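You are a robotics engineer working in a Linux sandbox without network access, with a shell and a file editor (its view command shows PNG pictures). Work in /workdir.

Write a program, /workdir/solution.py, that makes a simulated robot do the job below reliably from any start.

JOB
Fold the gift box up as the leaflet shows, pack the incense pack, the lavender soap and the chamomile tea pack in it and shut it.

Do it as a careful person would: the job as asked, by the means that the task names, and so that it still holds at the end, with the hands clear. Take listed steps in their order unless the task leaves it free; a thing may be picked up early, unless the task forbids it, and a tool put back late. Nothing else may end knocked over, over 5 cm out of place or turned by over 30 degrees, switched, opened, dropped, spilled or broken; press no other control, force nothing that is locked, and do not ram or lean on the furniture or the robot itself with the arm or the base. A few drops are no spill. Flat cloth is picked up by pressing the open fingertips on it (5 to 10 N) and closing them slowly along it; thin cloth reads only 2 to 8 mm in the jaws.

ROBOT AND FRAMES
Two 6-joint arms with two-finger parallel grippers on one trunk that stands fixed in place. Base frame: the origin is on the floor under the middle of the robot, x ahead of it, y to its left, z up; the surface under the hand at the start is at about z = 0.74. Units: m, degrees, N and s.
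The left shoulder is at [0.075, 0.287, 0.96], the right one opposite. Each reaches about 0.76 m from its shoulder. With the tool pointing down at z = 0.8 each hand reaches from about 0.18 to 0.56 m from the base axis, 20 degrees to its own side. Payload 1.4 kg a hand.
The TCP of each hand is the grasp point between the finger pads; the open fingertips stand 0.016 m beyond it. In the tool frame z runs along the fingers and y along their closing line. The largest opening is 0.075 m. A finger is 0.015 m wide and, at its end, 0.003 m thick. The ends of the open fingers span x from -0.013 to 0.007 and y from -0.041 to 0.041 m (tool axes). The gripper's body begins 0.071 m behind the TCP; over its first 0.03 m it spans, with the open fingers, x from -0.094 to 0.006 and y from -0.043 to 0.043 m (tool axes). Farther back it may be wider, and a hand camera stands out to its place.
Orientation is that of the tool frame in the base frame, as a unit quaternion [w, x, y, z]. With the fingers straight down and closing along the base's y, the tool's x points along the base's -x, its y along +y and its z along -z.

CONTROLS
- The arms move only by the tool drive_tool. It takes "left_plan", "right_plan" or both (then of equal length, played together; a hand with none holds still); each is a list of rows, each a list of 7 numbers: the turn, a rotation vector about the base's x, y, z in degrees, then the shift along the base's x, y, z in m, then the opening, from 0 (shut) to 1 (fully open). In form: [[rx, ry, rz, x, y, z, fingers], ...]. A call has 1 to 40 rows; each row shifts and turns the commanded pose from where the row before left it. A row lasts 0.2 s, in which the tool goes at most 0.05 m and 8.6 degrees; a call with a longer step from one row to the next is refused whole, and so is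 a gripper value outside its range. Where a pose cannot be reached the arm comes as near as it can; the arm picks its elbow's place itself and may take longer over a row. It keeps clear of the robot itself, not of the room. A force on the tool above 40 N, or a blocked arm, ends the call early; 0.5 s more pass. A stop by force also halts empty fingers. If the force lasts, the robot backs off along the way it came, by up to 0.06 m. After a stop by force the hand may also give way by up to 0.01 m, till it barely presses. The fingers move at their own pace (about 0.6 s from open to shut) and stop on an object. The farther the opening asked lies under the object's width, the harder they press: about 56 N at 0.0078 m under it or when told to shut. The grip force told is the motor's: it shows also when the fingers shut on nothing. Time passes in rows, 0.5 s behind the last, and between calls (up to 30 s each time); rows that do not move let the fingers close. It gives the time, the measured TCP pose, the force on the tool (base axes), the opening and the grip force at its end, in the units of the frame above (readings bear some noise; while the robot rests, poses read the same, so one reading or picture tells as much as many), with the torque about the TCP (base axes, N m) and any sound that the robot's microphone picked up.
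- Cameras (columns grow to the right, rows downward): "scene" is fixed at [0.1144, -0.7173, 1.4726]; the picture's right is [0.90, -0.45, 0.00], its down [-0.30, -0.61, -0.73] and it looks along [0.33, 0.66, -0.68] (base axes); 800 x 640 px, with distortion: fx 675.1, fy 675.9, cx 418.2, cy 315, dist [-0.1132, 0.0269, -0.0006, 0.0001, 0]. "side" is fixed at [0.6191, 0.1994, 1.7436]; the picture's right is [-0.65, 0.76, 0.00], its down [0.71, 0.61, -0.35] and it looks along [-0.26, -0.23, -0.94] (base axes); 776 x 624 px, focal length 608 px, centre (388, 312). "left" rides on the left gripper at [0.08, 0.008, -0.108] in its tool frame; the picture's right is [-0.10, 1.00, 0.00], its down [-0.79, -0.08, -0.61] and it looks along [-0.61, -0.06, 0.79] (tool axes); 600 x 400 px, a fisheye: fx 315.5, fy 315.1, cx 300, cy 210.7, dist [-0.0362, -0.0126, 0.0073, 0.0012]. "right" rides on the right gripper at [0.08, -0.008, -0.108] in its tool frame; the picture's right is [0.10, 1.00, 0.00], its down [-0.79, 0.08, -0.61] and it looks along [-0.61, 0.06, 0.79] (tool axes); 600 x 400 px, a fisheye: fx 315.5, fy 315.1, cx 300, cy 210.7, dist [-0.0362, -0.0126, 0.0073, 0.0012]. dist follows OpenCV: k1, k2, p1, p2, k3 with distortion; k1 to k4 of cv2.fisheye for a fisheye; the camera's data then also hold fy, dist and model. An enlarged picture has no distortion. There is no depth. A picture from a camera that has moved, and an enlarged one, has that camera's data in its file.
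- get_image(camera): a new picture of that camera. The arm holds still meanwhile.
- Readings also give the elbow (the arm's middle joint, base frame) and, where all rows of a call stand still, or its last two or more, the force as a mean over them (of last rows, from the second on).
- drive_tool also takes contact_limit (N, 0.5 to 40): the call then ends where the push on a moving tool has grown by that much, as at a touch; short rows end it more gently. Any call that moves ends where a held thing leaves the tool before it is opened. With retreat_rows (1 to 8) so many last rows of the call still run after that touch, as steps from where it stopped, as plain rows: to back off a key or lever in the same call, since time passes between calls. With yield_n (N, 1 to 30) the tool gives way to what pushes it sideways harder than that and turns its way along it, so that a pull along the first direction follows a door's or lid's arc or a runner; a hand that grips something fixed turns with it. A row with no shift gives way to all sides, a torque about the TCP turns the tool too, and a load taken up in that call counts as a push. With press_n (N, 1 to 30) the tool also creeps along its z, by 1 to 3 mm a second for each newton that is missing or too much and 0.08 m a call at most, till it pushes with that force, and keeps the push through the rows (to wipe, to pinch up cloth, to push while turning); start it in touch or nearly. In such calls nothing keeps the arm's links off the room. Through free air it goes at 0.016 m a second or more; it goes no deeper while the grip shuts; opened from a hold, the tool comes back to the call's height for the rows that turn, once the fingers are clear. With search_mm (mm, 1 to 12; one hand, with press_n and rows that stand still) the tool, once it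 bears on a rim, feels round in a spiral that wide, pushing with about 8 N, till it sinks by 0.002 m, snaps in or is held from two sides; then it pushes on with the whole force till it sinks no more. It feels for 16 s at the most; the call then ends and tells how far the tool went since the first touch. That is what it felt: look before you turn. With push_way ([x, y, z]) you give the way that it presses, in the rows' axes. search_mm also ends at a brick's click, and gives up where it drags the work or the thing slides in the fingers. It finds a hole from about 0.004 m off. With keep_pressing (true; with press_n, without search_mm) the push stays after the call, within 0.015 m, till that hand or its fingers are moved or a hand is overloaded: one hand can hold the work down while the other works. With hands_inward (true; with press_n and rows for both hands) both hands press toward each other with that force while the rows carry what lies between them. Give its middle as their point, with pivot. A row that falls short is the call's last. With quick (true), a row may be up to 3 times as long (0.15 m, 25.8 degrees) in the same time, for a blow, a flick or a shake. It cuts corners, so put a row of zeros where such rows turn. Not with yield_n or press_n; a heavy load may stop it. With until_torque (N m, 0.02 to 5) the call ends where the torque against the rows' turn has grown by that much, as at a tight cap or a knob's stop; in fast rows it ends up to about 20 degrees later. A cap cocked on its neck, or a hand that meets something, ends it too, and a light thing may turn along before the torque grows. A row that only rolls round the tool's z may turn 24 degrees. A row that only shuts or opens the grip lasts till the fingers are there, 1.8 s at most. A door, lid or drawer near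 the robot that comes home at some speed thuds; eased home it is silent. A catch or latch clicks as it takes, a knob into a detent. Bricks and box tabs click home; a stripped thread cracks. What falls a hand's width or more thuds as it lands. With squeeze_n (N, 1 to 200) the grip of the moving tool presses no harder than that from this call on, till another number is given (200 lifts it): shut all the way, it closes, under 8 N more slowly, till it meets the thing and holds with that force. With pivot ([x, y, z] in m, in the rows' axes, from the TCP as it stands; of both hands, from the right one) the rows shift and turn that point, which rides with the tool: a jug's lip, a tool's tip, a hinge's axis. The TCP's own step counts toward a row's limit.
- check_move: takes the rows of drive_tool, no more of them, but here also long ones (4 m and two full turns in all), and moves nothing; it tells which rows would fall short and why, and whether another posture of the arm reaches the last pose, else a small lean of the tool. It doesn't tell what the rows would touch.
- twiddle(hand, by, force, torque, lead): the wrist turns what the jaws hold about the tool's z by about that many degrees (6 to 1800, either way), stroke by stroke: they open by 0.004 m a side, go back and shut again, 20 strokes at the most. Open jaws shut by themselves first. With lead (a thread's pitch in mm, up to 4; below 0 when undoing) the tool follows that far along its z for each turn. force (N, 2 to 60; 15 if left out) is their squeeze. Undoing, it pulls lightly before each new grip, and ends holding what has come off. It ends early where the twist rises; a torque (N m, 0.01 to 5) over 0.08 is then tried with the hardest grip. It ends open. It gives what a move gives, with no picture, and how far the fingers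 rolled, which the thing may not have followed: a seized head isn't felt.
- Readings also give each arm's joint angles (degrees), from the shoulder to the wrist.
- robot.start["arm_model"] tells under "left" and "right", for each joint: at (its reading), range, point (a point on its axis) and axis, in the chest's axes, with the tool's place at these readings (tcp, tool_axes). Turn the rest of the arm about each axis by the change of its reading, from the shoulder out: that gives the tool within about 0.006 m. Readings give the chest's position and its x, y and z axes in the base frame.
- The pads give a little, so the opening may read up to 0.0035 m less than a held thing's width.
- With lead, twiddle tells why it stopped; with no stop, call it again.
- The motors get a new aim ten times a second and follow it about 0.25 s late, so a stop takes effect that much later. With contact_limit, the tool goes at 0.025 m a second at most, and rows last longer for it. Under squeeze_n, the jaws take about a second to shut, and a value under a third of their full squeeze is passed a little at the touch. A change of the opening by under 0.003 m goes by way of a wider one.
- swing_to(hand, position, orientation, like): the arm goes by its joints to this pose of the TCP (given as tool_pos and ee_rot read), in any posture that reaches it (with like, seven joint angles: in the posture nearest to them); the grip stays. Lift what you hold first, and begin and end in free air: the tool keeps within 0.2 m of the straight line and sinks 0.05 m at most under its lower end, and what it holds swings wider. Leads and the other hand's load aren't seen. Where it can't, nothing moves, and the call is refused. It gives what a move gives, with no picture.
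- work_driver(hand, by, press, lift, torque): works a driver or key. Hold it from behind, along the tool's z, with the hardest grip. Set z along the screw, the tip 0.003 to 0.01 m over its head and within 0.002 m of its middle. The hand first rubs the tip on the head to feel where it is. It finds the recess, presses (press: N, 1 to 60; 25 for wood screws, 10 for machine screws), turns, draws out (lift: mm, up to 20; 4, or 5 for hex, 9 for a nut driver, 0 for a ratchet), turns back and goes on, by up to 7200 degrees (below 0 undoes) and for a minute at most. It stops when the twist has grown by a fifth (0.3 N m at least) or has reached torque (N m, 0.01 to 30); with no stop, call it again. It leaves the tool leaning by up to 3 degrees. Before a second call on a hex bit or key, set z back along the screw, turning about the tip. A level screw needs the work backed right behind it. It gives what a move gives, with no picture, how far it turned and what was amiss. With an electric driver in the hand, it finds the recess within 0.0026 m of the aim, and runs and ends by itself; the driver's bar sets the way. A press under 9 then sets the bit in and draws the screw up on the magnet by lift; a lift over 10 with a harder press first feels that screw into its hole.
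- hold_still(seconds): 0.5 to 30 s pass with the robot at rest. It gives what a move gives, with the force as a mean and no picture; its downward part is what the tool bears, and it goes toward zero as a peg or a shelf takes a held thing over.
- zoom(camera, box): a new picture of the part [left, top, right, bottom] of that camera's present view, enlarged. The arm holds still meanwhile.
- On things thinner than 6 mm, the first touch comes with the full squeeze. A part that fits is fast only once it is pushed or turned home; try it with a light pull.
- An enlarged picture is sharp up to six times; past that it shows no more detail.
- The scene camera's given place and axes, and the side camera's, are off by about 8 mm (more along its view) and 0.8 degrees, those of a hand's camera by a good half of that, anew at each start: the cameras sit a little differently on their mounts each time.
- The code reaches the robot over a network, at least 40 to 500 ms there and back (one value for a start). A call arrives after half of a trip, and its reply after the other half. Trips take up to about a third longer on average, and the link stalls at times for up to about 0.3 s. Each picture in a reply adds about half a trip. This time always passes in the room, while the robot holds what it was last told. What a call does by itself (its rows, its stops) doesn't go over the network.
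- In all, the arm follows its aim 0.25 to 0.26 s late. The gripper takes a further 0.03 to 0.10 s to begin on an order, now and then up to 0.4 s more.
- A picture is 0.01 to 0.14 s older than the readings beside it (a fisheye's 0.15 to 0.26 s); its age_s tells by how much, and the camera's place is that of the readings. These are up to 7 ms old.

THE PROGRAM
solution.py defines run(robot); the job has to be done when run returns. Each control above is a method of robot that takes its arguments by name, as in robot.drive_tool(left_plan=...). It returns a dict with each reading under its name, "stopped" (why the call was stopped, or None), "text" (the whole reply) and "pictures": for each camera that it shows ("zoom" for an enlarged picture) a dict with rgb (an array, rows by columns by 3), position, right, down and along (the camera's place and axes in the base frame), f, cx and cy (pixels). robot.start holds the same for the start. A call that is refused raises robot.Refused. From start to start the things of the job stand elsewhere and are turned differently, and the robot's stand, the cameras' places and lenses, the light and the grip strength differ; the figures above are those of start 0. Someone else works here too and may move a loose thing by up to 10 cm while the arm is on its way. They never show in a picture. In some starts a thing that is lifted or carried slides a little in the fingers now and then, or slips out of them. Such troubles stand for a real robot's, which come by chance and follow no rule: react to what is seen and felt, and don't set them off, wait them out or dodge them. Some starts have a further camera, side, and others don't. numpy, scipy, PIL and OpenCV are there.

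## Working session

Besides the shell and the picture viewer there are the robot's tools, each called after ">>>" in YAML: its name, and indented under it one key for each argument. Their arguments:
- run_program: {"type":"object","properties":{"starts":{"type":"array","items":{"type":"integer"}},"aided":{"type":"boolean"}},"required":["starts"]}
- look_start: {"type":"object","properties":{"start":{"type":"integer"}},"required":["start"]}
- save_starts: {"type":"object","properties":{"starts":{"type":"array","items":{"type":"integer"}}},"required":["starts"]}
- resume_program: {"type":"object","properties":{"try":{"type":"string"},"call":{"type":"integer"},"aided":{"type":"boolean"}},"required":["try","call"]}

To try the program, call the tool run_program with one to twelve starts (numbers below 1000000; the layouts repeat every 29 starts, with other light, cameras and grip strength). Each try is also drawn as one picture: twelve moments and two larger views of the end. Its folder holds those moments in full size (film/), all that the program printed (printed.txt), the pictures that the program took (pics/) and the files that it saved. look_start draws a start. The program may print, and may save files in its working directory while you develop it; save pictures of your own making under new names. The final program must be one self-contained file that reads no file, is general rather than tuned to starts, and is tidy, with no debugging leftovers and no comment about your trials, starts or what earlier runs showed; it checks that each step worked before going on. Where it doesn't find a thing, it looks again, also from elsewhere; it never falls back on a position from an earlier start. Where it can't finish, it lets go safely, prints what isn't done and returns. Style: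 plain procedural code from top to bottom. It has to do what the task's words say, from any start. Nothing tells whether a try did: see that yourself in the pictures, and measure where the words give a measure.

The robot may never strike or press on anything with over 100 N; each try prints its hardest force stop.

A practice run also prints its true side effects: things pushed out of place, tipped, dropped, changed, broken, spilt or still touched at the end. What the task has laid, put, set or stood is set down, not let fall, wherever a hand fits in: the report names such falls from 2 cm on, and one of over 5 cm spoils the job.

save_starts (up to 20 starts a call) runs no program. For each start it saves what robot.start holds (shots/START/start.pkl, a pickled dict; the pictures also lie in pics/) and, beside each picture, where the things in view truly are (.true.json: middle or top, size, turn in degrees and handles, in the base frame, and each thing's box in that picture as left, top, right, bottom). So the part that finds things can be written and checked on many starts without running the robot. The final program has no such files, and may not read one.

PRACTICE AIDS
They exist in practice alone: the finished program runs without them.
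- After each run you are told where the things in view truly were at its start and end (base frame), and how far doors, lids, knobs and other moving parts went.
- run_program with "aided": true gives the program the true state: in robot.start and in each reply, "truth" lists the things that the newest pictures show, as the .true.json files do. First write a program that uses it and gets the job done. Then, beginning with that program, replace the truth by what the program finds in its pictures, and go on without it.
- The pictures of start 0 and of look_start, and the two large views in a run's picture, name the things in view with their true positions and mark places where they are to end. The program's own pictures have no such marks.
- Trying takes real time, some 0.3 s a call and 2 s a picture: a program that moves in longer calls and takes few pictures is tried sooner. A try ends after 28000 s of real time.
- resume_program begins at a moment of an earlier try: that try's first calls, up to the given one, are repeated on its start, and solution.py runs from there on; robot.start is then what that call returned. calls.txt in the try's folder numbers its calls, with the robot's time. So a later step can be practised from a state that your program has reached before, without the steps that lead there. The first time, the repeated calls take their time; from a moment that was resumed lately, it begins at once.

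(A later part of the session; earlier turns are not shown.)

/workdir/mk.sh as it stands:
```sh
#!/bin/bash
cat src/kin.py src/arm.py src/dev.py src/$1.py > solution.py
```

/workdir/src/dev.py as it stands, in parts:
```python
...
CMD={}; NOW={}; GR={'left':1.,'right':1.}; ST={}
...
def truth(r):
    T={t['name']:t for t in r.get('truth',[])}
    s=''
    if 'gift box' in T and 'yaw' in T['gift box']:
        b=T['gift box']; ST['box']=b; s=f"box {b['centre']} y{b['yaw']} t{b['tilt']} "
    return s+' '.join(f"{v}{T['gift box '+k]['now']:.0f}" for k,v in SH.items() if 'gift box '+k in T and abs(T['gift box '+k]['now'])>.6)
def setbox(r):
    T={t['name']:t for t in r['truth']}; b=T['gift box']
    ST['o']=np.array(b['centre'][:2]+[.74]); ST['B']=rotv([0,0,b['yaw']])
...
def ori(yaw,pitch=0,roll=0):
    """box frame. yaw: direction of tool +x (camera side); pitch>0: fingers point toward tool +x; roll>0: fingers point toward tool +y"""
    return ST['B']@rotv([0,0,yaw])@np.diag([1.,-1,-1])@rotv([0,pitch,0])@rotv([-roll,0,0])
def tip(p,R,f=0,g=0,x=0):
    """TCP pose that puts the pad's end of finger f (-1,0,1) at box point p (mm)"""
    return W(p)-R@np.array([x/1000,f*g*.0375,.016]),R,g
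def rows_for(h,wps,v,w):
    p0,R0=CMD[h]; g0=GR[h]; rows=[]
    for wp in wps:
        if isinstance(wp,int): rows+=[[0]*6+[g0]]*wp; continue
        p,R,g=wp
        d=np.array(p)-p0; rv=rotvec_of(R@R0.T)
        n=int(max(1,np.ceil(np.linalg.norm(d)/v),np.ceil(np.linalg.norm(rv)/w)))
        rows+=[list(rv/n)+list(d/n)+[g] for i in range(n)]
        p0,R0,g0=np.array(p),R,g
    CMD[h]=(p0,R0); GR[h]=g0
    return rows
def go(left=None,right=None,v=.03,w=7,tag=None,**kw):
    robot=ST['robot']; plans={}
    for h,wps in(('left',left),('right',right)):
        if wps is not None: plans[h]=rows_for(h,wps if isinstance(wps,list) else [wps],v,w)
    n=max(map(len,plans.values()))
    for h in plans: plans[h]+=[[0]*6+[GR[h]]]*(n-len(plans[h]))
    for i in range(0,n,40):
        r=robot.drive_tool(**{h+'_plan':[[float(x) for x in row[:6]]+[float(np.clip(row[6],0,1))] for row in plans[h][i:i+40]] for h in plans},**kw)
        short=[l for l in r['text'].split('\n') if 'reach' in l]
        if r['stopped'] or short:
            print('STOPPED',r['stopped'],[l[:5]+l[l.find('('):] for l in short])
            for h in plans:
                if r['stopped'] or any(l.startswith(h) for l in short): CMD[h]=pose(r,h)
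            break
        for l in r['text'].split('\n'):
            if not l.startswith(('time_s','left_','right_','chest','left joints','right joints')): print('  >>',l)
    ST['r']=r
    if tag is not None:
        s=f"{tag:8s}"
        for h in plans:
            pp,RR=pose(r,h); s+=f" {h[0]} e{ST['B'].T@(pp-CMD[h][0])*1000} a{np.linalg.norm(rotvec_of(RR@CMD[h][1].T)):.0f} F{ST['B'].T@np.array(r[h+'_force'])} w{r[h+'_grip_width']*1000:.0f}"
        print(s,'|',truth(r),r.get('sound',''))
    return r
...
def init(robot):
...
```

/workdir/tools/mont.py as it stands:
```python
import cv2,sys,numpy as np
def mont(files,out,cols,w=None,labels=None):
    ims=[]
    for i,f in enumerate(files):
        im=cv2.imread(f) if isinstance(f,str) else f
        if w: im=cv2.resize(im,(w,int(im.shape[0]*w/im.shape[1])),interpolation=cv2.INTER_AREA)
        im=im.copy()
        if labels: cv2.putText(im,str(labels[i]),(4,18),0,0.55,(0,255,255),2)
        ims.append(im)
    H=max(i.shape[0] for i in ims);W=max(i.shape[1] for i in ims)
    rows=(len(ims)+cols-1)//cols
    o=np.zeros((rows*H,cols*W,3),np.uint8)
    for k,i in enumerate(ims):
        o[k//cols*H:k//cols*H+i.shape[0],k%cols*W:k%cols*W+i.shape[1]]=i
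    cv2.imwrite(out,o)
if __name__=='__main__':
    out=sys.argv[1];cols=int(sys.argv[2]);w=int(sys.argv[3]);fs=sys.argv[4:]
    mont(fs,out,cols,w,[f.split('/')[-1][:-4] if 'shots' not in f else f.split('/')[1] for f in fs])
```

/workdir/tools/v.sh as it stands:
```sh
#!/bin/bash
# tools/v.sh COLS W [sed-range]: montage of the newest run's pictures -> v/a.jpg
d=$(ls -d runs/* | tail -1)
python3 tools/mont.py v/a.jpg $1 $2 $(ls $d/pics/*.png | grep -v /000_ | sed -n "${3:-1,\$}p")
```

>>> run_program:
  starts: [5]
  aided: true

```text
start 5: the program ran to its end; ended at 31 s after 14 calls; force stops 0; side effects: gift box is still touched; picture: runs/016_start5/film.png
truly, at the start (base frame, m): gift box middle [0.361, -0.039, 0.741], turned 6.0 degrees; incense pack middle [0.547, -0.284, 0.75], turned -116.0 degrees; gift box inside top [0.361, -0.037, 0.743], turned 6.0 degrees; lavender soap middle [0.608, 0.24, 0.75], turned -173.0 degrees; chamomile tea pack middle [0.499, 0.307, 0.75], turned -33.0 degrees; gift box wall top middle [0.374, -0.172, 0.741], turned to -0.0 degrees (shut 90.0, open 0.0); gift box front wall middle [0.371, -0.144, 0.741], turned to -0.0 degrees (shut 90.0, open 0.0); gift box inner wall middle [0.377, -0.198, 0.741], turned to 0.0 degrees (shut 90.0, open 0.0); gift box left front ear middle [0.257, -0.157, 0.741], turned to -0.0 degrees (shut 90.0, open 0.0); gift box right front ear middle [0.487, -0.135, 0.741], turned to -0.0 degrees (shut 90.0, open 0.0); gift box left side middle [0.246, -0.051, 0.741], turned to 0.0 degrees (shut 90.0, open 0.0); gift box right side middle [0.476, -0.028, 0.741], turned to 0.0 degrees (shut 90.0, open 0.0); gift box back wall middle [0.35, 0.066, 0.741], turned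 to -0.0 degrees (shut 90.0, open 0.0); gift box left back ear middle [0.236, 0.054, 0.741], turned to 0.0 degrees (shut 90.0, open 0.0); gift box right back ear middle [0.465, 0.077, 0.741], turned to 0.0 degrees (shut 90.0, open 0.0); gift box lid flap middle [0.331, 0.262, 0.741], turned to 0.0 degrees (shut 90.0, open 0.0)
truly, at the end (base frame, m): gift box middle [0.371, -0.036, 0.741], turned 6.0 degrees; incense pack middle [0.547, -0.284, 0.75], turned -116.0 degrees; gift box inside top [0.371, -0.035, 0.743], turned 6.0 degrees; lavender soap middle [0.608, 0.24, 0.75], turned -173.0 degrees; chamomile tea pack middle [0.499, 0.307, 0.75], turned -33.0 degrees; gift box right side middle [0.486, -0.024, 0.742], turned to 0.1 degrees (shut 90.0, open 0.0); gift box right front ear middle [0.498, -0.131, 0.742], turned to 0.0 degrees (shut 90.0, open 0.0); gift box right back ear middle [0.475, 0.081, 0.742], turned to 0.1 degrees (shut 90.0, open 0.0); gift box front wall middle [0.383, -0.141, 0.742], turned to 0.0 degrees (shut 90.0, open 0.0); gift box wall top middle [0.385, -0.169, 0.742], turned to -0.0 degrees (shut 90.0, open 0.0); gift box back wall middle [0.36, 0.069, 0.741], turned to 0.0 degrees (shut 90.0, open 0.0); gift box inner wall middle [0.388, -0.195, 0.742], turned to -0.0 degrees (shut 90.0, open 0.0); gift box left side middle [0.256, -0.049, 0.742], turned to -0.0 degrees (shut 90.0, open 0.0); gift box right lid wing middle [0.454, 0.183, 0.742], turned to 0.1 degrees (shut 90.0, open 0.0); leaflet middle [0.711, -0.078, 0.873], turned -90.0 degrees; gift box left front ear middle [0.268, -0.155, 0.742], turned to -0.0 degrees (shut 90.0, open 0.0)
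truly, parts that move: gift box wall top turns from 90 (shut) to 0 (open) degrees: -0 at the start, -0 to -0 on the way, -0 at the end; gift box front wall turns from 90 (shut) to 0 (open) degrees: -0 at the start, -0 to -0 on the way, 0 at the end; gift box inner wall turns from 90 (shut) to 0 (open) degrees: 0 at the start, 0 to 0 on the way, -0 at the end; gift box left front ear turns from 90 (shut) to 0 (open) degrees: -0 at the start, -0 to -0 on the way, -0 at the end; gift box right front ear turns from 90 (shut) to 0 (open) degrees: -0 at the start, -0 to -0 on the way, 0 at the end; gift box left side turns from 90 (shut) to 0 (open) degrees: 0 at the start, 0 to 0 on the way, -0 at the end; gift box right side turns from 90 (shut) to 0 (open) degrees: 0 at the start, 0 to 0.1 on the way, 0.1 at the end; gift box back wall turns from 90 (shut) to 0 (open) degrees: -0 at the start, -0 to 0.1 on the way, 0 at the end
hold     l e[0.6 0.1 0.7] a0 F[0.5 1.6 2.7] w75 r e[ 0.2 -1.4  1.1] a0 F[-0.6 -0.4  1. ] w75 | box [0.361, -0.039, 0.741] y6.0 t0  
above    r e[-0.7  0.6  2.7] a1 F[0.  0.  1.3] w75 | box [0.361, -0.039, 0.741] y6.0 t0  
down     r e[ 0.3  0.3 30.9] a1 F[-1.2 -1.   8.5] w75 | box [0.361, -0.039, 0.741] y6.0 t0  
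rot-6    r e[ 2.8  0.4 33.6] a2 F[-3.9 -1.7 10. ] w67 | box [0.361, -0.039, 0.741] y6.0 t0  
rot2     r e[ 5.6  2.3 29.8] a1 F[3.2 2.2 9.9] w64 | box [0.361, -0.039, 0.741] y6.0 t0  
rot10    r e[ 6.6  1.6 30.1] a2 F[ 2.8  3.7 10.7] w60 | box [0.362, -0.039, 0.741] y6.0 t0  
rot18    r e[ 8.   1.3 30.2] a2 F[ 0.9  2.  11.5] w56 | box [0.362, -0.039, 0.741] y6.0 t0  
rot26    r e[ 8.7  1.6 30.5] a3 F[-1.5  2.3 11.6] w52 | box [0.364, -0.039, 0.741] y6.0 t0  
rot34    r e[13.4  3.7 30.5] a5 F[-2.5  0.6  8.8] w48 | box [0.369, -0.037, 0.741] y6.0 t0  
rot42    r e[17.7  6.5 30. ] a6 F[-2.1  0.8  6.7] w42 | box [0.371, -0.036, 0.741] y6.0 t0  
open     r e[16.9  7.7 22.4] a6 F[0.7 0.1 3.3] w74 | box [0.371, -0.036, 0.741] y6.0 t0  
box [0.371, -0.036, 0.741] y6.0 t0
```

```bash
cd /workdir && tools/v.sh 2 600
```

```text
(no output)
```

View /workdir/v/a.jpg

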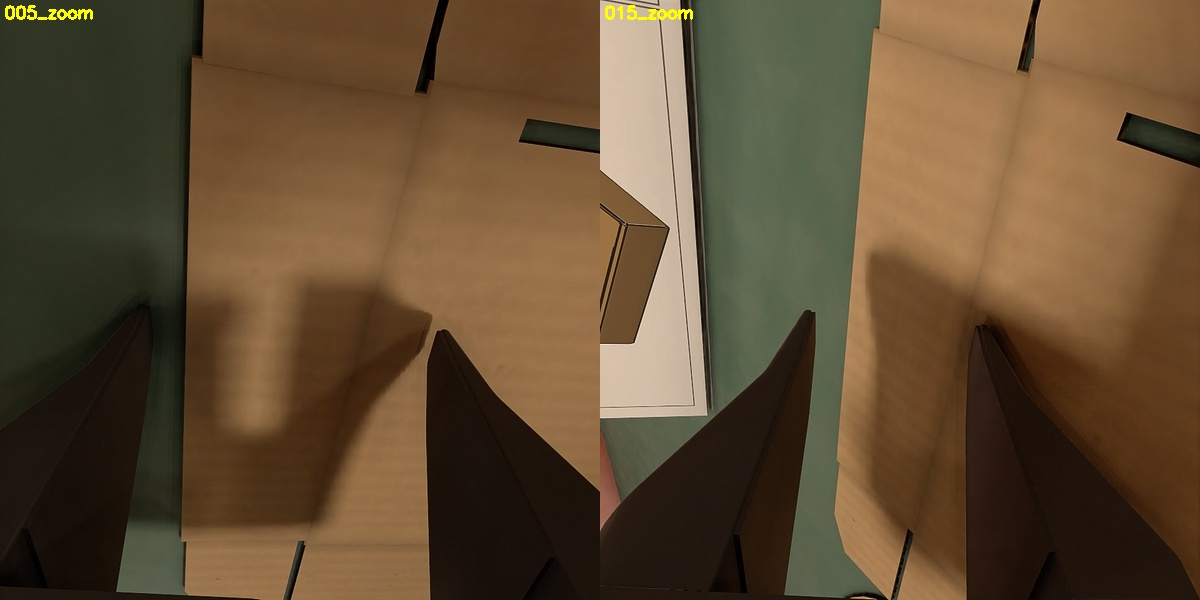

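```bash
cd /workdir && cat > src/e4.py <<'EOF'
def run(robot):
    init(robot)
    R=ori(270,0,6)
    go(left=[tip([-100,350,200],ori(180),g=1)],right=[tip([50,-120,100],ori(220),g=1)],tag='hold')
    xi=72
    go(right=[tip([xi,-20,60],R,1,1),tip([xi,-20,14],R,1,1),2],tag='above')
    go(right=[tip([xi,-20,5],R,1,1),tip([xi-18,-20,5],R,1,1),1],v=.005,tag='push')
    setbox(ST['r']); xi=65
    go(right=[tip([xi,-20,-24],R,1,1),2],v=.005,tag='down')
    robot.zoom(camera='right',box=[150,80,450,260])
    for a,w in((-2,71),(5,67),(12,63),(19,59),(26,55),(34,50),(42,44)):
        R=ori(270,0,-a)
        r=go(right=[tip([xi+3,-20,-26],R,1,w/75)],v=.015,w=4,tag=f'rot{a}')
    robot.zoom(camera='right',box=[150,80,450,260])
    go(right=[tip([xi+3,-20,-15],R,1,1),3],tag='open')
    r=robot.hold_still(seconds=10); print(truth(r))
EOF
./mk.sh e4; python3 tools/dry.py 5
```

```text
call 2 hold     +1:  joints (-4, 'right', 7, [35.0, 76.0, 22.0, 88.0, 87.0, -61.0])
dry ok
```

>>> run_program:
  starts: [5]
  aided: true

```text
start 5: the program ran to its end; ended at 32 s after 15 calls; force stops 0; side effects: gift box is still touched; picture: runs/017_start5/film.png
truly, at the start (base frame, m): gift box middle [0.361, -0.039, 0.741], turned 6.0 degrees; incense pack middle [0.547, -0.284, 0.75], turned -116.0 degrees; gift box inside top [0.361, -0.037, 0.743], turned 6.0 degrees; lavender soap middle [0.608, 0.24, 0.75], turned -173.0 degrees; chamomile tea pack middle [0.499, 0.307, 0.75], turned -33.0 degrees; gift box wall top middle [0.374, -0.172, 0.741], turned to -0.0 degrees (shut 90.0, open 0.0); gift box front wall middle [0.371, -0.144, 0.741], turned to -0.0 degrees (shut 90.0, open 0.0); gift box inner wall middle [0.377, -0.198, 0.741], turned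 to 0.0 degrees (shut 90.0, open 0.0); gift box left front ear middle [0.257, -0.157, 0.741], turned to -0.0 degrees (shut 90.0, open 0.0); gift box right front ear middle [0.487, -0.135, 0.741], turned to -0.0 degrees (shut 90.0, open 0.0); gift box left side middle [0.246, -0.051, 0.741], turned to 0.0 degrees (shut 90.0, open 0.0); gift box right side middle [0.476, -0.028, 0.741], turned to 0.0 degrees (shut 90.0, open 0.0); gift box back wall middle [0.35, 0.066, 0.741], turned to -0.0 degrees (shut 90.0, open 0.0); gift box left back ear middle [0.236, 0.054, 0.741], turned to 0.0 degrees (shut 90.0, open 0.0); gift box right back ear middle [0.465, 0.077, 0.741], turned to 0.0 degrees (shut 90.0, open 0.0); gift box lid flap middle [0.331, 0.262, 0.741], turned to 0.0 degrees (shut 90.0, open 0.0)
truly, at the end (base frame, m): gift box middle [0.371, -0.036, 0.741], turned 6.0 degrees; incense pack middle [0.547, -0.284, 0.75], turned -116.0 degrees; gift box inside top [0.371, -0.035, 0.743], turned 6.0 degrees; lavender soap middle [0.608, 0.24, 0.75], turned -173.0 degrees; chamomile tea pack middle [0.499, 0.307, 0.75], turned -33.0 degrees; gift box right side middle [0.486, -0.024, 0.742], turned to 0.2 degrees (shut 90.0, open 0.0); gift box right front ear middle [0.498, -0.13, 0.742], turned to 0.0 degrees (shut 90.0, open 0.0); gift box right back ear middle [0.475, 0.081, 0.742], turned to 0.1 degrees (shut 90.0, open 0.0); gift box front wall middle [0.383, -0.141, 0.742], turned to 0.0 degrees (shut 90.0, open 0.0); gift box wall top middle [0.386, -0.169, 0.742], turned to -0.0 degrees (shut 90.0, open 0.0); gift box back wall middle [0.36, 0.069, 0.741], turned to 0.0 degrees (shut 90.0, open 0.0); gift box inner wall middle [0.389, -0.195, 0.742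], turned to -0.0 degrees (shut 90.0, open 0.0); gift box left side middle [0.257, -0.049, 0.742], turned to 0.1 degrees (shut 90.0, open 0.0); gift box right lid wing middle [0.453, 0.183, 0.742], turned to 0.1 degrees (shut 90.0, open 0.0); gift box left front ear middle [0.268, -0.156, 0.742], turned to -0.0 degrees (shut 90.0, open 0.0); leaflet middle [0.711, -0.078, 0.873], turned -90.0 degrees
truly, parts that move: gift box wall top turns from 90 (shut) to 0 (open) degrees: -0 at the start, -0 to -0 on the way, -0 at the end; gift box front wall turns from 90 (shut) to 0 (open) degrees: -0 at the start, -0 to -0 on the way, 0 at the end; gift box inner wall turns from 90 (shut) to 0 (open) degrees: 0 at the start, 0 to 0 on the way, -0 at the end; gift box left front ear turns from 90 (shut) to 0 (open) degrees: -0 at the start, -0 to -0 on the way, -0 at the end; gift box right front ear turns from 90 (shut) to 0 (open) degrees: -0 at the start, -0 to -0 on the way, 0 at the end; gift box left side turns from 90 (shut) to 0 (open) degrees: 0 at the start, 0 to 0.1 on the way, 0.1 at the end; gift box right side turns from 90 (shut) to 0 (open) degrees: 0 at the start, 0 to 0.2 on the way, 0.2 at the end; gift box back wall turns from 90 (shut) to 0 (open) degrees: -0 at the start, -0 to -0 on the way, 0 at the end
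hold     l e[0.7 0.2 0.9] a0 F[3.9 1.9 3.2] w75 r e[ 0.  -1.1  0.9] a1 F[-7.5 -3.3  0.5] w75 | box [0.361, -0.039, 0.741] y6.0 t0  
above    r e[-0.9 -0.2  2.2] a0 F[-0.  -0.2  1.1] w75 | box [0.361, -0.039, 0.741] y6.0 t0  
push     r e[13.3 -0.3  5.5] a3 F[4.7 0.8 1.9] w75 | box [0.361, -0.039, 0.741] y6.0 t0  
down     r e[ 4.9 -0.2 34. ] a2 F[-4.3 -2.4 10.2] w75 | box [0.361, -0.039, 0.741] y6.0 t0  
rot-2    r e[ 5.7  0.1 31.9] a1 F[ 2.6  1.1 10.3] w71 | box [0.361, -0.039, 0.741] y6.0 t0  
rot5     r e[ 6.1  0.2 31.6] a1 F[ 1.6  1.9 11.5] w67 | box [0.361, -0.039, 0.741] y6.0 t0  
rot12    r e[ 6.6  1.3 32.1] a2 F[ 1.8  2.9 10.7] w63 | box [0.362, -0.039, 0.741] y6.0 t0  
rot19    r e[ 7.9  0.9 31.4] a2 F[-6.7 -4.4 12.3] w59 | box [0.363, -0.039, 0.741] y6.0 t0  
rot26    r e[ 9.   1.  32.4] a3 F[-2.6 -0.7 11.5] w55 | box [0.364, -0.039, 0.741] y6.0 t0  
rot34    r e[14.1  2.7 32.7] a5 F[-2.8 -0.8 11.8] w50 | box [0.37, -0.037, 0.741] y6.0 t0  
rot42    r e[18.2  6.5 32.3] a6 F[0.1 0.6 5.7] w44 | box [0.371, -0.036, 0.741] y6.0 t0  
open     r e[16.4  5.9 22.3] a5 F[ 0.3 -0.1  2.6] w75 | box [0.371, -0.036, 0.741] y6.0 t0  
box [0.371, -0.036, 0.741] y6.0 t0
```

```bash
cd /workdir && python3 - <<'EOF'
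s=open('src/dev.py').read()
s=s.replace("""w{r[h+'_grip_width']*1000:.0f}\"""","""T{ST['B'].T@np.array(r[h+'_ft_torque'])*100} w{r[h+'_grip_width']*1000:.1f} g{r[h+'_gripper_force']:.0f} z{[round(float((pp+RR@[0,k*r[h+'_grip_width']/2,.016])[2]-.74)*1000,1) for k in(1,-1)]}\"""")
open('src/dev.py','w').write(s)
EOF
cat > src/e4.py <<'EOF'
def run(robot):
    init(robot)
    R=ori(270,0,2)
    go(left=[tip([-100,350,200],ori(180),g=1)],right=[tip([50,-120,100],ori(220),g=1)],tag='hold')
    xi=66
    go(right=[tip([xi,-20,60],R,1,1),tip([xi,-20,14],R,1,1),2],tag='above')
    go(right=[tip([xi,-20,-26],R,1,1),2],v=.005,tag='down')
    robot.zoom(camera='right',box=[150,80,450,260])
    for a,w in((-2,71),(-2,67),(-2,63),(5,59),(12,55),(19,52),(26,49),(34,45),(42,41)):
        R=ori(270,0,-a)
        r=go(right=[tip([xi+3,-20,-26],R,1,w/75)],v=.015,w=4,tag=f'rot{a}')
        if w==63: robot.zoom(camera='right',box=[150,80,450,260])
    robot.zoom(camera='right',box=[150,80,450,260])
    go(right=[tip([xi+3,-20,-15],R,1,1),3],tag='open')
    r=robot.hold_still(seconds=10); print(truth(r))
EOF
./mk.sh e4; python3 tools/dry.py 5
```

```text
dry ok
```

>>> run_program:
  starts: [5]
  aided: true

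```text
start 5: the program ran to its end; ended at 33 s after 17 calls; force stops 0; side effects: gift box is still touched; picture: runs/018_start5/film.png
truly, at the start (base frame, m): gift box middle [0.361, -0.039, 0.741], turned 6.0 degrees; incense pack middle [0.547, -0.284, 0.75], turned -116.0 degrees; gift box inside top [0.361, -0.037, 0.743], turned 6.0 degrees; lavender soap middle [0.608, 0.24, 0.75], turned -173.0 degrees; chamomile tea pack middle [0.499, 0.307, 0.75], turned -33.0 degrees; gift box wall top middle [0.374, -0.172, 0.741], turned to -0.0 degrees (shut 90.0, open 0.0); gift box front wall middle [0.371, -0.144, 0.741], turned to -0.0 degrees (shut 90.0, open 0.0); gift box inner wall middle [0.377, -0.198, 0.741], turned to 0.0 degrees (shut 90.0, open 0.0); gift box left front ear middle [0.257, -0.157, 0.741], turned to -0.0 degrees (shut 90.0, open 0.0); gift box right front ear middle [0.487, -0.135, 0.741], turned to -0.0 degrees (shut 90.0, open 0.0); gift box left side middle [0.246, -0.051, 0.741], turned to 0.0 degrees (shut 90.0, open 0.0); gift box right side middle [0.476, -0.028, 0.741], turned to 0.0 degrees (shut 90.0, open 0.0); gift box back wall middle [0.35, 0.066, 0.741], turned to -0.0 degrees (shut 90.0, open 0.0); gift box left back ear middle [0.236, 0.054, 0.741], turned to 0.0 degrees (shut 90.0, open 0.0); gift box right back ear middle [0.465, 0.077, 0.741], turned to 0.0 degrees (shut 90.0, open 0.0); gift box lid flap middle [0.331, 0.262, 0.741], turned to 0.0 degrees (shut 90.0, open 0.0)
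truly, at the end (base frame, m): gift box middle [0.37, -0.036, 0.741], turned 6.0 degrees; incense pack middle [0.547, -0.284, 0.75], turned -116.0 degrees; gift box inside top [0.369, -0.034, 0.743], turned 6.0 degrees; lavender soap middle [0.608, 0.24, 0.75], turned -173.0 degrees; chamomile tea pack middle [0.499, 0.307, 0.75], turned -33.0 degrees; gift box right side middle [0.485, -0.023, 0.742], turned to 1.2 degrees (shut 90.0, open 0.0); gift box right front ear middle [0.496, -0.13, 0.742], turned to -0.0 degrees (shut 90.0, open 0.0); gift box right back ear middle [0.473, 0.081, 0.742], turned to 0.0 degrees (shut 90.0, open 0.0); gift box front wall middle [0.381, -0.141, 0.742], turned to 0.0 degrees (shut 90.0, open 0.0); gift box wall top middle [0.384, -0.168, 0.742], turned to -0.0 degrees (shut 90.0, open 0.0); gift box back wall middle [0.358, 0.069, 0.742], turned to 0.0 degrees (shut 90.0, open 0.0); gift box inner wall middle [0.387, -0.195, 0.742], turned to -0.0 degrees (shut 90.0, open 0.0); gift box left side middle [0.255, -0.048, 0.742], turned to 0.1 degrees (shut 90.0, open 0.0); gift box right lid wing middle [0.452, 0.184, 0.742], turned to 0.1 degrees (shut 90.0, open 0.0); gift box left front ear middle [0.266, -0.155, 0.742], turned to -0.0 degrees (shut 90.0, open 0.0); leaflet middle [0.711, -0.078, 0.873], turned -90.0 degrees
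truly, parts that move: gift box wall top turns from 90 (shut) to 0 (open) degrees: -0 at the start, -0 to -0 on the way, -0 at the end; gift box front wall turns from 90 (shut) to 0 (open) degrees: -0 at the start, -0 to 0.1 on the way, 0 at the end; gift box inner wall turns from 90 (shut) to 0 (open) degrees: 0 at the start, 0 to 0 on the way, -0 at the end; gift box left front ear turns from 90 (shut) to 0 (open) degrees: -0 at the start, -0 to -0 on the way, -0 at the end; gift box right front ear turns from 90 (shut) to 0 (open) degrees: -0 at the start, -0 to -0 on the way, -0 at the end; gift box left side turns from 90 (shut) to 0 (open) degrees: 0 at the start, 0 to 0.1 on the way, 0.1 at the end; gift box right side turns from 90 (shut) to 0 (open) degrees: 0 at the start, 0 to 1.5 on the way, 1.2 at the end; gift box back wall turns from 90 (shut) to 0 (open) degrees: -0 at the start, -0 to -0 on the way, 0 at the end
hold     l e[0.6 0.3 1.1] a0 F[2.1 1.7 2.9] T[-0.5  5.1 -1. ] w75.3 g0 z[201.2, 201.0] r e[ 0.3 -1.8  1.2] a1 F[-5.  -1.4 -0.6] T[-3.2 -1.7 -8. ] w75.0 g0 z[101.3, 101.1] | box [0.361, -0.039, 0.741] y6.0 t0  
above    r e[-1.4  0.7  2.3] a0 F[ 0.3 -0.   1.3] T[0.5 5.  0. ] w75.0 g0 z[16.2, 13.8] | box [0.361, -0.039, 0.741] y6.0 t0  
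down     r e[-0.7 -0.  31.3] a1 F[-0.7 -0.1  9.5] T[  3.5 -33.6   2. ] w74.8 g0 z[5.0, 3.0] | box [0.361, -0.039, 0.741] y6.0 t0  
rot-2    r e[-1.  -0.1 31.2] a1 F[-4.2 -1.5  9.6] T[-3.8  2.4 -4. ] w71.0 g2 z[4.9, 3.1] | box [0.362, -0.039, 0.741] y6.0 t0  
rot-2    r e[ 1.8  0.4 31.5] a1 F[ 1.4  1.9 10.3] T[-4.4 34.6 -8. ] w67.6 g5 z[4.8, 3.8] | box [0.361, -0.039, 0.741] y6.0 t0 RS1 
rot-2    r e[ 4.5  1.3 31.9] a2 F[5.2 4.1 9.7] T[-6.8 40.9 -3. ] w63.4 g3 z[5.1, 4.5] | box [0.36, -0.039, 0.741] y6.0 t0 RS2 
rot5     r e[ 7.5  1.3 31.8] a2 F[-0.8 -0.4 11.5] T[-0.1 37.2 -7. ] w59.6 g0 z[4.9, 11.9] | box [0.359, -0.039, 0.741] y6.0 t0 RS1 
rot12    r e[ 8.   1.7 32.1] a2 F[2.6 2.2 9.7] T[-5.7 41.8 -7. ] w55.1 g0 z[5.3, 18.6] | box [0.36, -0.039, 0.741] y6.0 t0 RS1 
rot19    r e[ 8.2  2.2 32. ] a3 F[-0.7  0.8 12.4] T[ 8.8 45.3  9. ] w52.3 g0 z[5.1, 24.3] | box [0.36, -0.039, 0.741] y6.0 t0 RS1 
rot26    r e[ 8.7  2.6 32. ] a3 F[-2.8  0.9 13.7] T[ 7.8 55.5 11. ] w49.3 g0 z[5.2, 29.0] | box [0.361, -0.038, 0.741] y6.0 t0 RS1 
rot34    r e[14.1  4.3 32.3] a5 F[-2.7 -0.4 10.6] T[ 1.5 24.   4. ] w44.7 g0 z[5.6, 33.7] | box [0.368, -0.036, 0.741] y6.0 t0 RS1 
rot42    r e[16.7  5.9 32.3] a6 F[-0.8  0.2  7. ] T[-7.4  5.8  2. ] w40.6 g0 z[6.1, 36.3] | box [0.37, -0.036, 0.741] y6.0 t0 RS1 
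open     r e[16.5  7.1 22.4] a6 F[0.3 0.3 3.1] T[ 0.8 -2.1 -2. ] w74.3 g0 z[6.2, 61.0] | box [0.37, -0.036, 0.741] y6.0 t0 RS1 
box [0.37, -0.036, 0.741] y6.0 t0 RS1
```

```bash
cd /workdir && tools/v.sh 3 560
```

```text
(no output)
```

View /workdir/v/a.jpg

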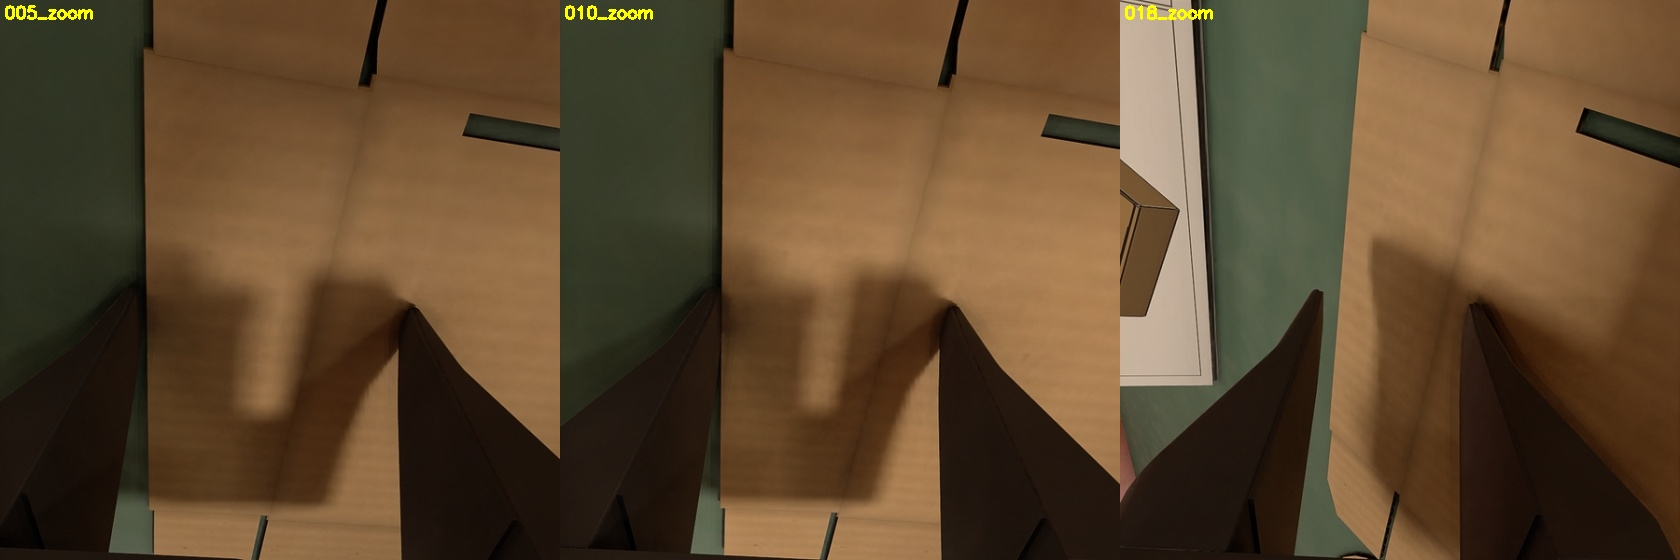

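```bash
cd /workdir && cat > src/e2.py <<'EOF'
def arc(a,r,off=0):
    c,s=np.cos(np.radians(a)),np.sin(np.radians(a))
    return [-85.6-r*c-off*s,-40,1+r*s-off*c]
def run(robot):
    init(robot)
    Rl=ori(160,-20,-30)
    go(left=[tip([50,70,100],Rl),tip([50,70,15],Rl),tip([50,70,0],Rl),2],right=[tip([-150,-120,130],ori(200),g=1)],tag='hold')
    go(left=[8],press_n=20,push_way=[0,0,-1],keep_pressing=True,tag='press')
    Rr=ori(270,0,-10)
    f=1
    go(right=[tip([-150,-40,60],Rr,f,1),tip([-146,-40,10],Rr,f,1),tip([-140,-40,4],Rr,f,1),2],tag='above')
    for x,z in((-135,-3),(-122,-3),(-110,-3)):
        go(right=[tip([x,-40,z],Rr,f,1),1],v=.005,tag=f'in{x}')
    robot.zoom(camera='right',box=[280,130,400,220])
    for a in(10,20,30,40,50,60,75):
        r=go(right=[tip(arc(a,24,-8),Rr,f,1),1],v=.005,tag=f'arc{a}')
        if a in(20,50): robot.zoom(camera='right',box=[280,130,400,220])
    print(r['text'])
    go(right=[tip([-150,-40,25],Rr,f,1),1],v=.01,tag=f'back')
    r=robot.hold_still(seconds=20); print(truth(r))
EOF
./mk.sh e2; python3 tools/dry.py 8
```

```text
dry ok
```

>>> run_program:
  starts: [8]
  aided: true

```text
start 8: the program ran to its end; ended at 46 s after 18 calls; force stops 0; side effects: gift box is still touched; picture: runs/019_start8/film.png
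truly, at the start (base frame, m): gift box middle [0.466, -0.063, 0.741], turned 0.0 degrees; incense pack middle [0.674, -0.307, 0.75], turned -110.0 degrees; gift box inside top [0.466, -0.062, 0.743], turned 0.0 degrees; lavender soap middle [0.602, 0.245, 0.75], turned -53.0 degrees; chamomile tea pack middle [0.407, 0.349, 0.75], turned 97.0 degrees; gift box left lid wing middle [0.361, 0.146, 0.741], turned to 0.0 degrees (shut 90.0, open 0.0); gift box left back ear middle [0.35, 0.042, 0.741], turned to 0.0 degrees (shut 90.0, open 0.0); gift box left front ear middle [0.35, -0.171, 0.741], turned to -0.0 degrees (shut 90.0, open 0.0); gift box left side middle [0.35, -0.063, 0.741], turned to 0.0 degrees (shut 90.0, open 0.0); gift box lid middle [0.466, 0.143, 0.741], turned to 0.0 degrees (shut 90.0, open 0.0); gift box back wall middle [0.466, 0.042, 0.741], turned to -0.0 degrees (shut 90.0, open 0.0); gift box lid flap middle [0.466, 0.239, 0.741], turned to 0.0 degrees (shut 90.0, open 0.0); gift box front wall middle [0.465, -0.169, 0.741], turned to -0.0 degrees (shut 90.0, open 0.0); gift box wall top middle [0.465, -0.196, 0.741], turned to -0.0 degrees (shut 90.0, open 0.0); gift box inner wall middle [0.465, -0.223, 0.741], turned to 0.0 degrees (shut 90.0, open 0.0); gift box right lid wing middle [0.571, 0.146, 0.741], turned to 0.0 degrees (shut 90.0, open 0.0)
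truly, at the end (base frame, m): gift box middle [0.478, -0.077, 0.741], turned 0.0 degrees; incense pack middle [0.674, -0.307, 0.75], turned -110.0 degrees; gift box inside top [0.478, -0.076, 0.743], turned 0.0 degrees; lavender soap middle [0.602, 0.245, 0.75], turned -53.0 degrees; chamomile tea pack middle [0.407, 0.349, 0.75], turned 97.0 degrees; gift box left side middle [0.362, -0.078, 0.742], turned to 0.1 degrees (shut 90.0, open 0.0); gift box back wall middle [0.478, 0.028, 0.741], turned to 0.1 degrees (shut 90.0, open 0.0); gift box right back ear middle [0.593, 0.028, 0.742], turned to 0.1 degrees (shut 90.0, open 0.0); gift box left front ear middle [0.362, -0.185, 0.742], turned to -0.0 degrees (shut 90.0, open 0.0); gift box right side middle [0.593, -0.077, 0.742], turned to 0.1 degrees (shut 90.0, open 0.0); gift box lid middle [0.477, 0.129, 0.742], turned to -0.1 degrees (shut 90.0, open 0.0); gift box right lid wing middle [0.583, 0.132, 0.742], turned to 0.0 degrees (shut 90.0, open 0.0); gift box left back ear middle [0.362, 0.027, 0.742], turned to 0.2 degrees (shut 90.0, open 0.0); gift box front wall middle [0.478, -0.183, 0.742], turned to -0.0 degrees (shut 90.0, open 0.0); gift box wall top middle [0.478, -0.211, 0.742], turned to -0.0 degrees (shut 90.0, open 0.0); gift box inner wall middle [0.478, -0.238, 0.742], turned to -0.0 degrees (shut 90.0, open 0.0)
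truly, parts that move: gift box left lid wing turns from 90 (shut) to 0 (open) degrees: 0 at the start, 0 to 0 on the way, 0 at the end; gift box left back ear turns from 90 (shut) to 0 (open) degrees: 0 at the start, 0 to 0.2 on the way, 0.2 at the end; gift box left front ear turns from 90 (shut) to 0 (open) degrees: -0 at the start, -0 to -0 on the way, -0 at the end; gift box left side turns from 90 (shut) to 0 (open) degrees: 0 at the start, 0 to 0.1 on the way, 0.1 at the end; gift box lid turns from 90 (shut) to 0 (open) degrees: 0 at the start, -0.2 to 0 on the way, -0.1 at the end; gift box back wall turns from 90 (shut) to 0 (open) degrees: -0 at the start, -0 to 0.2 on the way, 0.1 at the end; gift box lid flap turns from 90 (shut) to 0 (open) degrees: 0 at the start, 0 to 0 on the way, 0 at the end; gift box front wall turns from 90 (shut) to 0 (open) degrees: -0 at the start, -0 to -0 on the way, -0 at the end

press    l e[ 7.2 -7.2  8.4] a4 F[-2.5  3.5 12. ] T[16. 18. -7.] w0.0 g39 z[9.0, 9.0] | box [0.47, -0.069, 0.741] y0.0 t0  
above    r e[ 0.1 -0.3  0.7] a0 F[-1.4  1.2  0.9] T[-2.  0. -1.] w75.0 g0 z[4.6, 17.9] | box [0.472, -0.073, 0.741] y-1.0 t0  
in-135   r e[-3.  -0.7  4.5] a0 F[-2.1 -0.6  2.5] T[-4.  5.  1.] w75.0 g0 z[1.5, 14.5] | box [0.472, -0.073, 0.741] y-1.0 t0  
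in-122   r e[-14.3  -0.8   2.7] a3 F[-4.7  0.5  3.8] T[ 0.  9. -5.] w75.0 g0 z[1.4, 10.9] | box [0.472, -0.073, 0.741] y-1.0 t0  
in-110   r e[-22.9  -1.4   1.5] a5 F[-3.2  1.5  4. ] T[ 3. 28. -6.] w75.0 g0 z[1.5, 8.2] | box [0.472, -0.073, 0.741] y-1.0 t0  
arc10    r e[-5.2 -0.1 -3.1] a1 F[-1.   0.9 -0.5] T[ 4.  5. -4.] w75.0 g0 z[10.6, 22.2] | box [0.477, -0.076, 0.741] y0.0 t0  
arc20    r e[-3.   0.1 -3.4] a1 F[-2.4  0.   0.8] T[ 3.  3. -5.] w75.0 g0 z[13.7, 25.9] | box [0.477, -0.076, 0.741] y0.0 t0  
arc30    r e[-3.   0.4 -2.3] a1 F[-0.9 -0.6 -1.2] T[ 7.  4. -3.] w75.0 g0 z[17.9, 30.3] | box [0.477, -0.076, 0.741] y0.0 t0  
arc40    r e[-2.6  2.7 -0.7] a0 F[-0.5 -0.8 -1. ] T[ 5.  4. -2.] w75.0 g0 z[22.0, 34.7] | box [0.477, -0.076, 0.741] y0.0 t0  
arc50    r e[-1.9  1.8  0.5] a1 F[-0.9 -1.3  0.6] T[6. 3. 1.] w75.0 g0 z[25.1, 38.0] | box [0.477, -0.076, 0.741] y0.0 t0  
arc60    r e[-1.6  2.2  1.6] a0 F[-1.  -1.6  0.2] T[ 4.  0. -2.] w75.0 g0 z[27.4, 40.5] | box [0.477, -0.076, 0.741] y0.0 t0  
arc75    r e[-1.6  2.2  1.2] a0 F[-1.3 -1.5  0.5] T[ 2.  4. -3.] w75.0 g0 z[27.4, 40.5] | box [0.477, -0.076, 0.741] y0.0 t0  
time_s: 23.3
left_tool_pos: [0.5272, 0.003, 0.7606]
left_ee_rot: [0.134, 0.207, 0.91, -0.332]
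left_force: [-3.0, 4.0, 15.6]
left_still pressing with: 20
left_ft_torque: [0.1, 0.27, -0.07]
left_grip_width: 0.0
left_gripper_force: 38.5
left_joint angles: [22.3, 66.8, 0.0, 59.3, 28.8, 55.2, 4.7]
left_elbow: [0.3016, 0.1991, 1.063]
right_tool_pos: [0.4145, -0.1008, 0.7897]
right_ee_rot: [-0.064, 0.705, -0.704, 0.06]
right_force: [-1.3, -1.5, 0.5]
right_ft_torque: [0.02, 0.04, -0.03]
right_grip_width: 0.075
right_gripper_force: 0.0
right_joint angles: [36.7, 38.6, 0.0, 98.7, 34.4, 95.7, -53.8]
right_elbow: [0.2073, -0.1925, 1.1674]
right joints allow a turn about the tool's z of: [180.0, -60.0]
chest position: [-0.0002, 0.0, 0.9599]
chest axes: [[1.0, 0.0, 0.0003], [0.0, 1.0, -0.0001], [-0.0003, 0.0001, 1.0]]
back     r e[-1.  -1.  -0.9] a0 F[ 2.   0.6 -0.7] T[2. 2. 2.] w75.0 g0 z[24.3, 36.9] | box [0.477, -0.077, 0.741] y0.0 t0  
box [0.478, -0.077, 0.741] y0.0 t0
```

```bash
cd /workdir && python3 - <<'EOF'
s=open('src/dev.py').read()
s=s.replace("+list(d/n)+[g] for i","+list(d/n)+[g0+(g-g0)*(i+1)/n if ST.get('ramp',1) else g] for i")
open('src/dev.py','w').write(s)
EOF
cat > src/e4.py <<'EOF'
def trial(mode):
    robot=ST['robot']; setbox(ST['r']); print('--',mode)
    roll=2.5; R=ori(270,0,roll); xi=66
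    go(right=[tip([xi,-20,30],R,1,1),tip([xi,-20,14],R,1,1),1],squeeze_n=200)
    r=go(right=[tip([xi,-20,-28],R,1,1),2],v=.008,tag='down')
    if mode=='squeeze':
        r=go(right=[(CMD['right'][0],R,0),4],squeeze_n=6,tag='sq'); w=r['right_grip_width']*1000
        for a in(5,12,19,26):
            R=ori(270,0,-a)
            r=go(right=[(tip([xi+3,-20,-28],R,1,w/75)[0],R,0)],v=.015,w=3,tag=f'rot{a}'); w=r['right_grip_width']*1000
    else:
        w=69
        r=go(right=[tip([xi+3,-20,-28],R,1,w/75)],v=.0003 if mode=='slow' else .01,tag='close')
        for a,w in(((5,66),(12,63),(19,60),(26,56)) if mode!='one' else ((26,58),)):
            R=ori(270,0,-a)
            r=go(right=[tip([xi+3,-20,-28],R,1,w/75)],v=.015,w=2,tag=f'rot{a}')
    go(right=[tip([xi+3,-20,0],R,1,1),3],tag='open')
    go(right=[tip([xi+3,-20,60],R,1,1),tip([xi+3,-20,60],ori(270),1,1)],tag='up')
def run(robot):
    init(robot)
    go(left=[tip([-100,350,200],ori(180),g=1)],right=[tip([50,-120,100],ori(220),g=1)])
    for m in('squeeze','slow','one'): trial(m)
EOF
./mk.sh e4; python3 tools/dry.py 5
```

```text
dry ok
```

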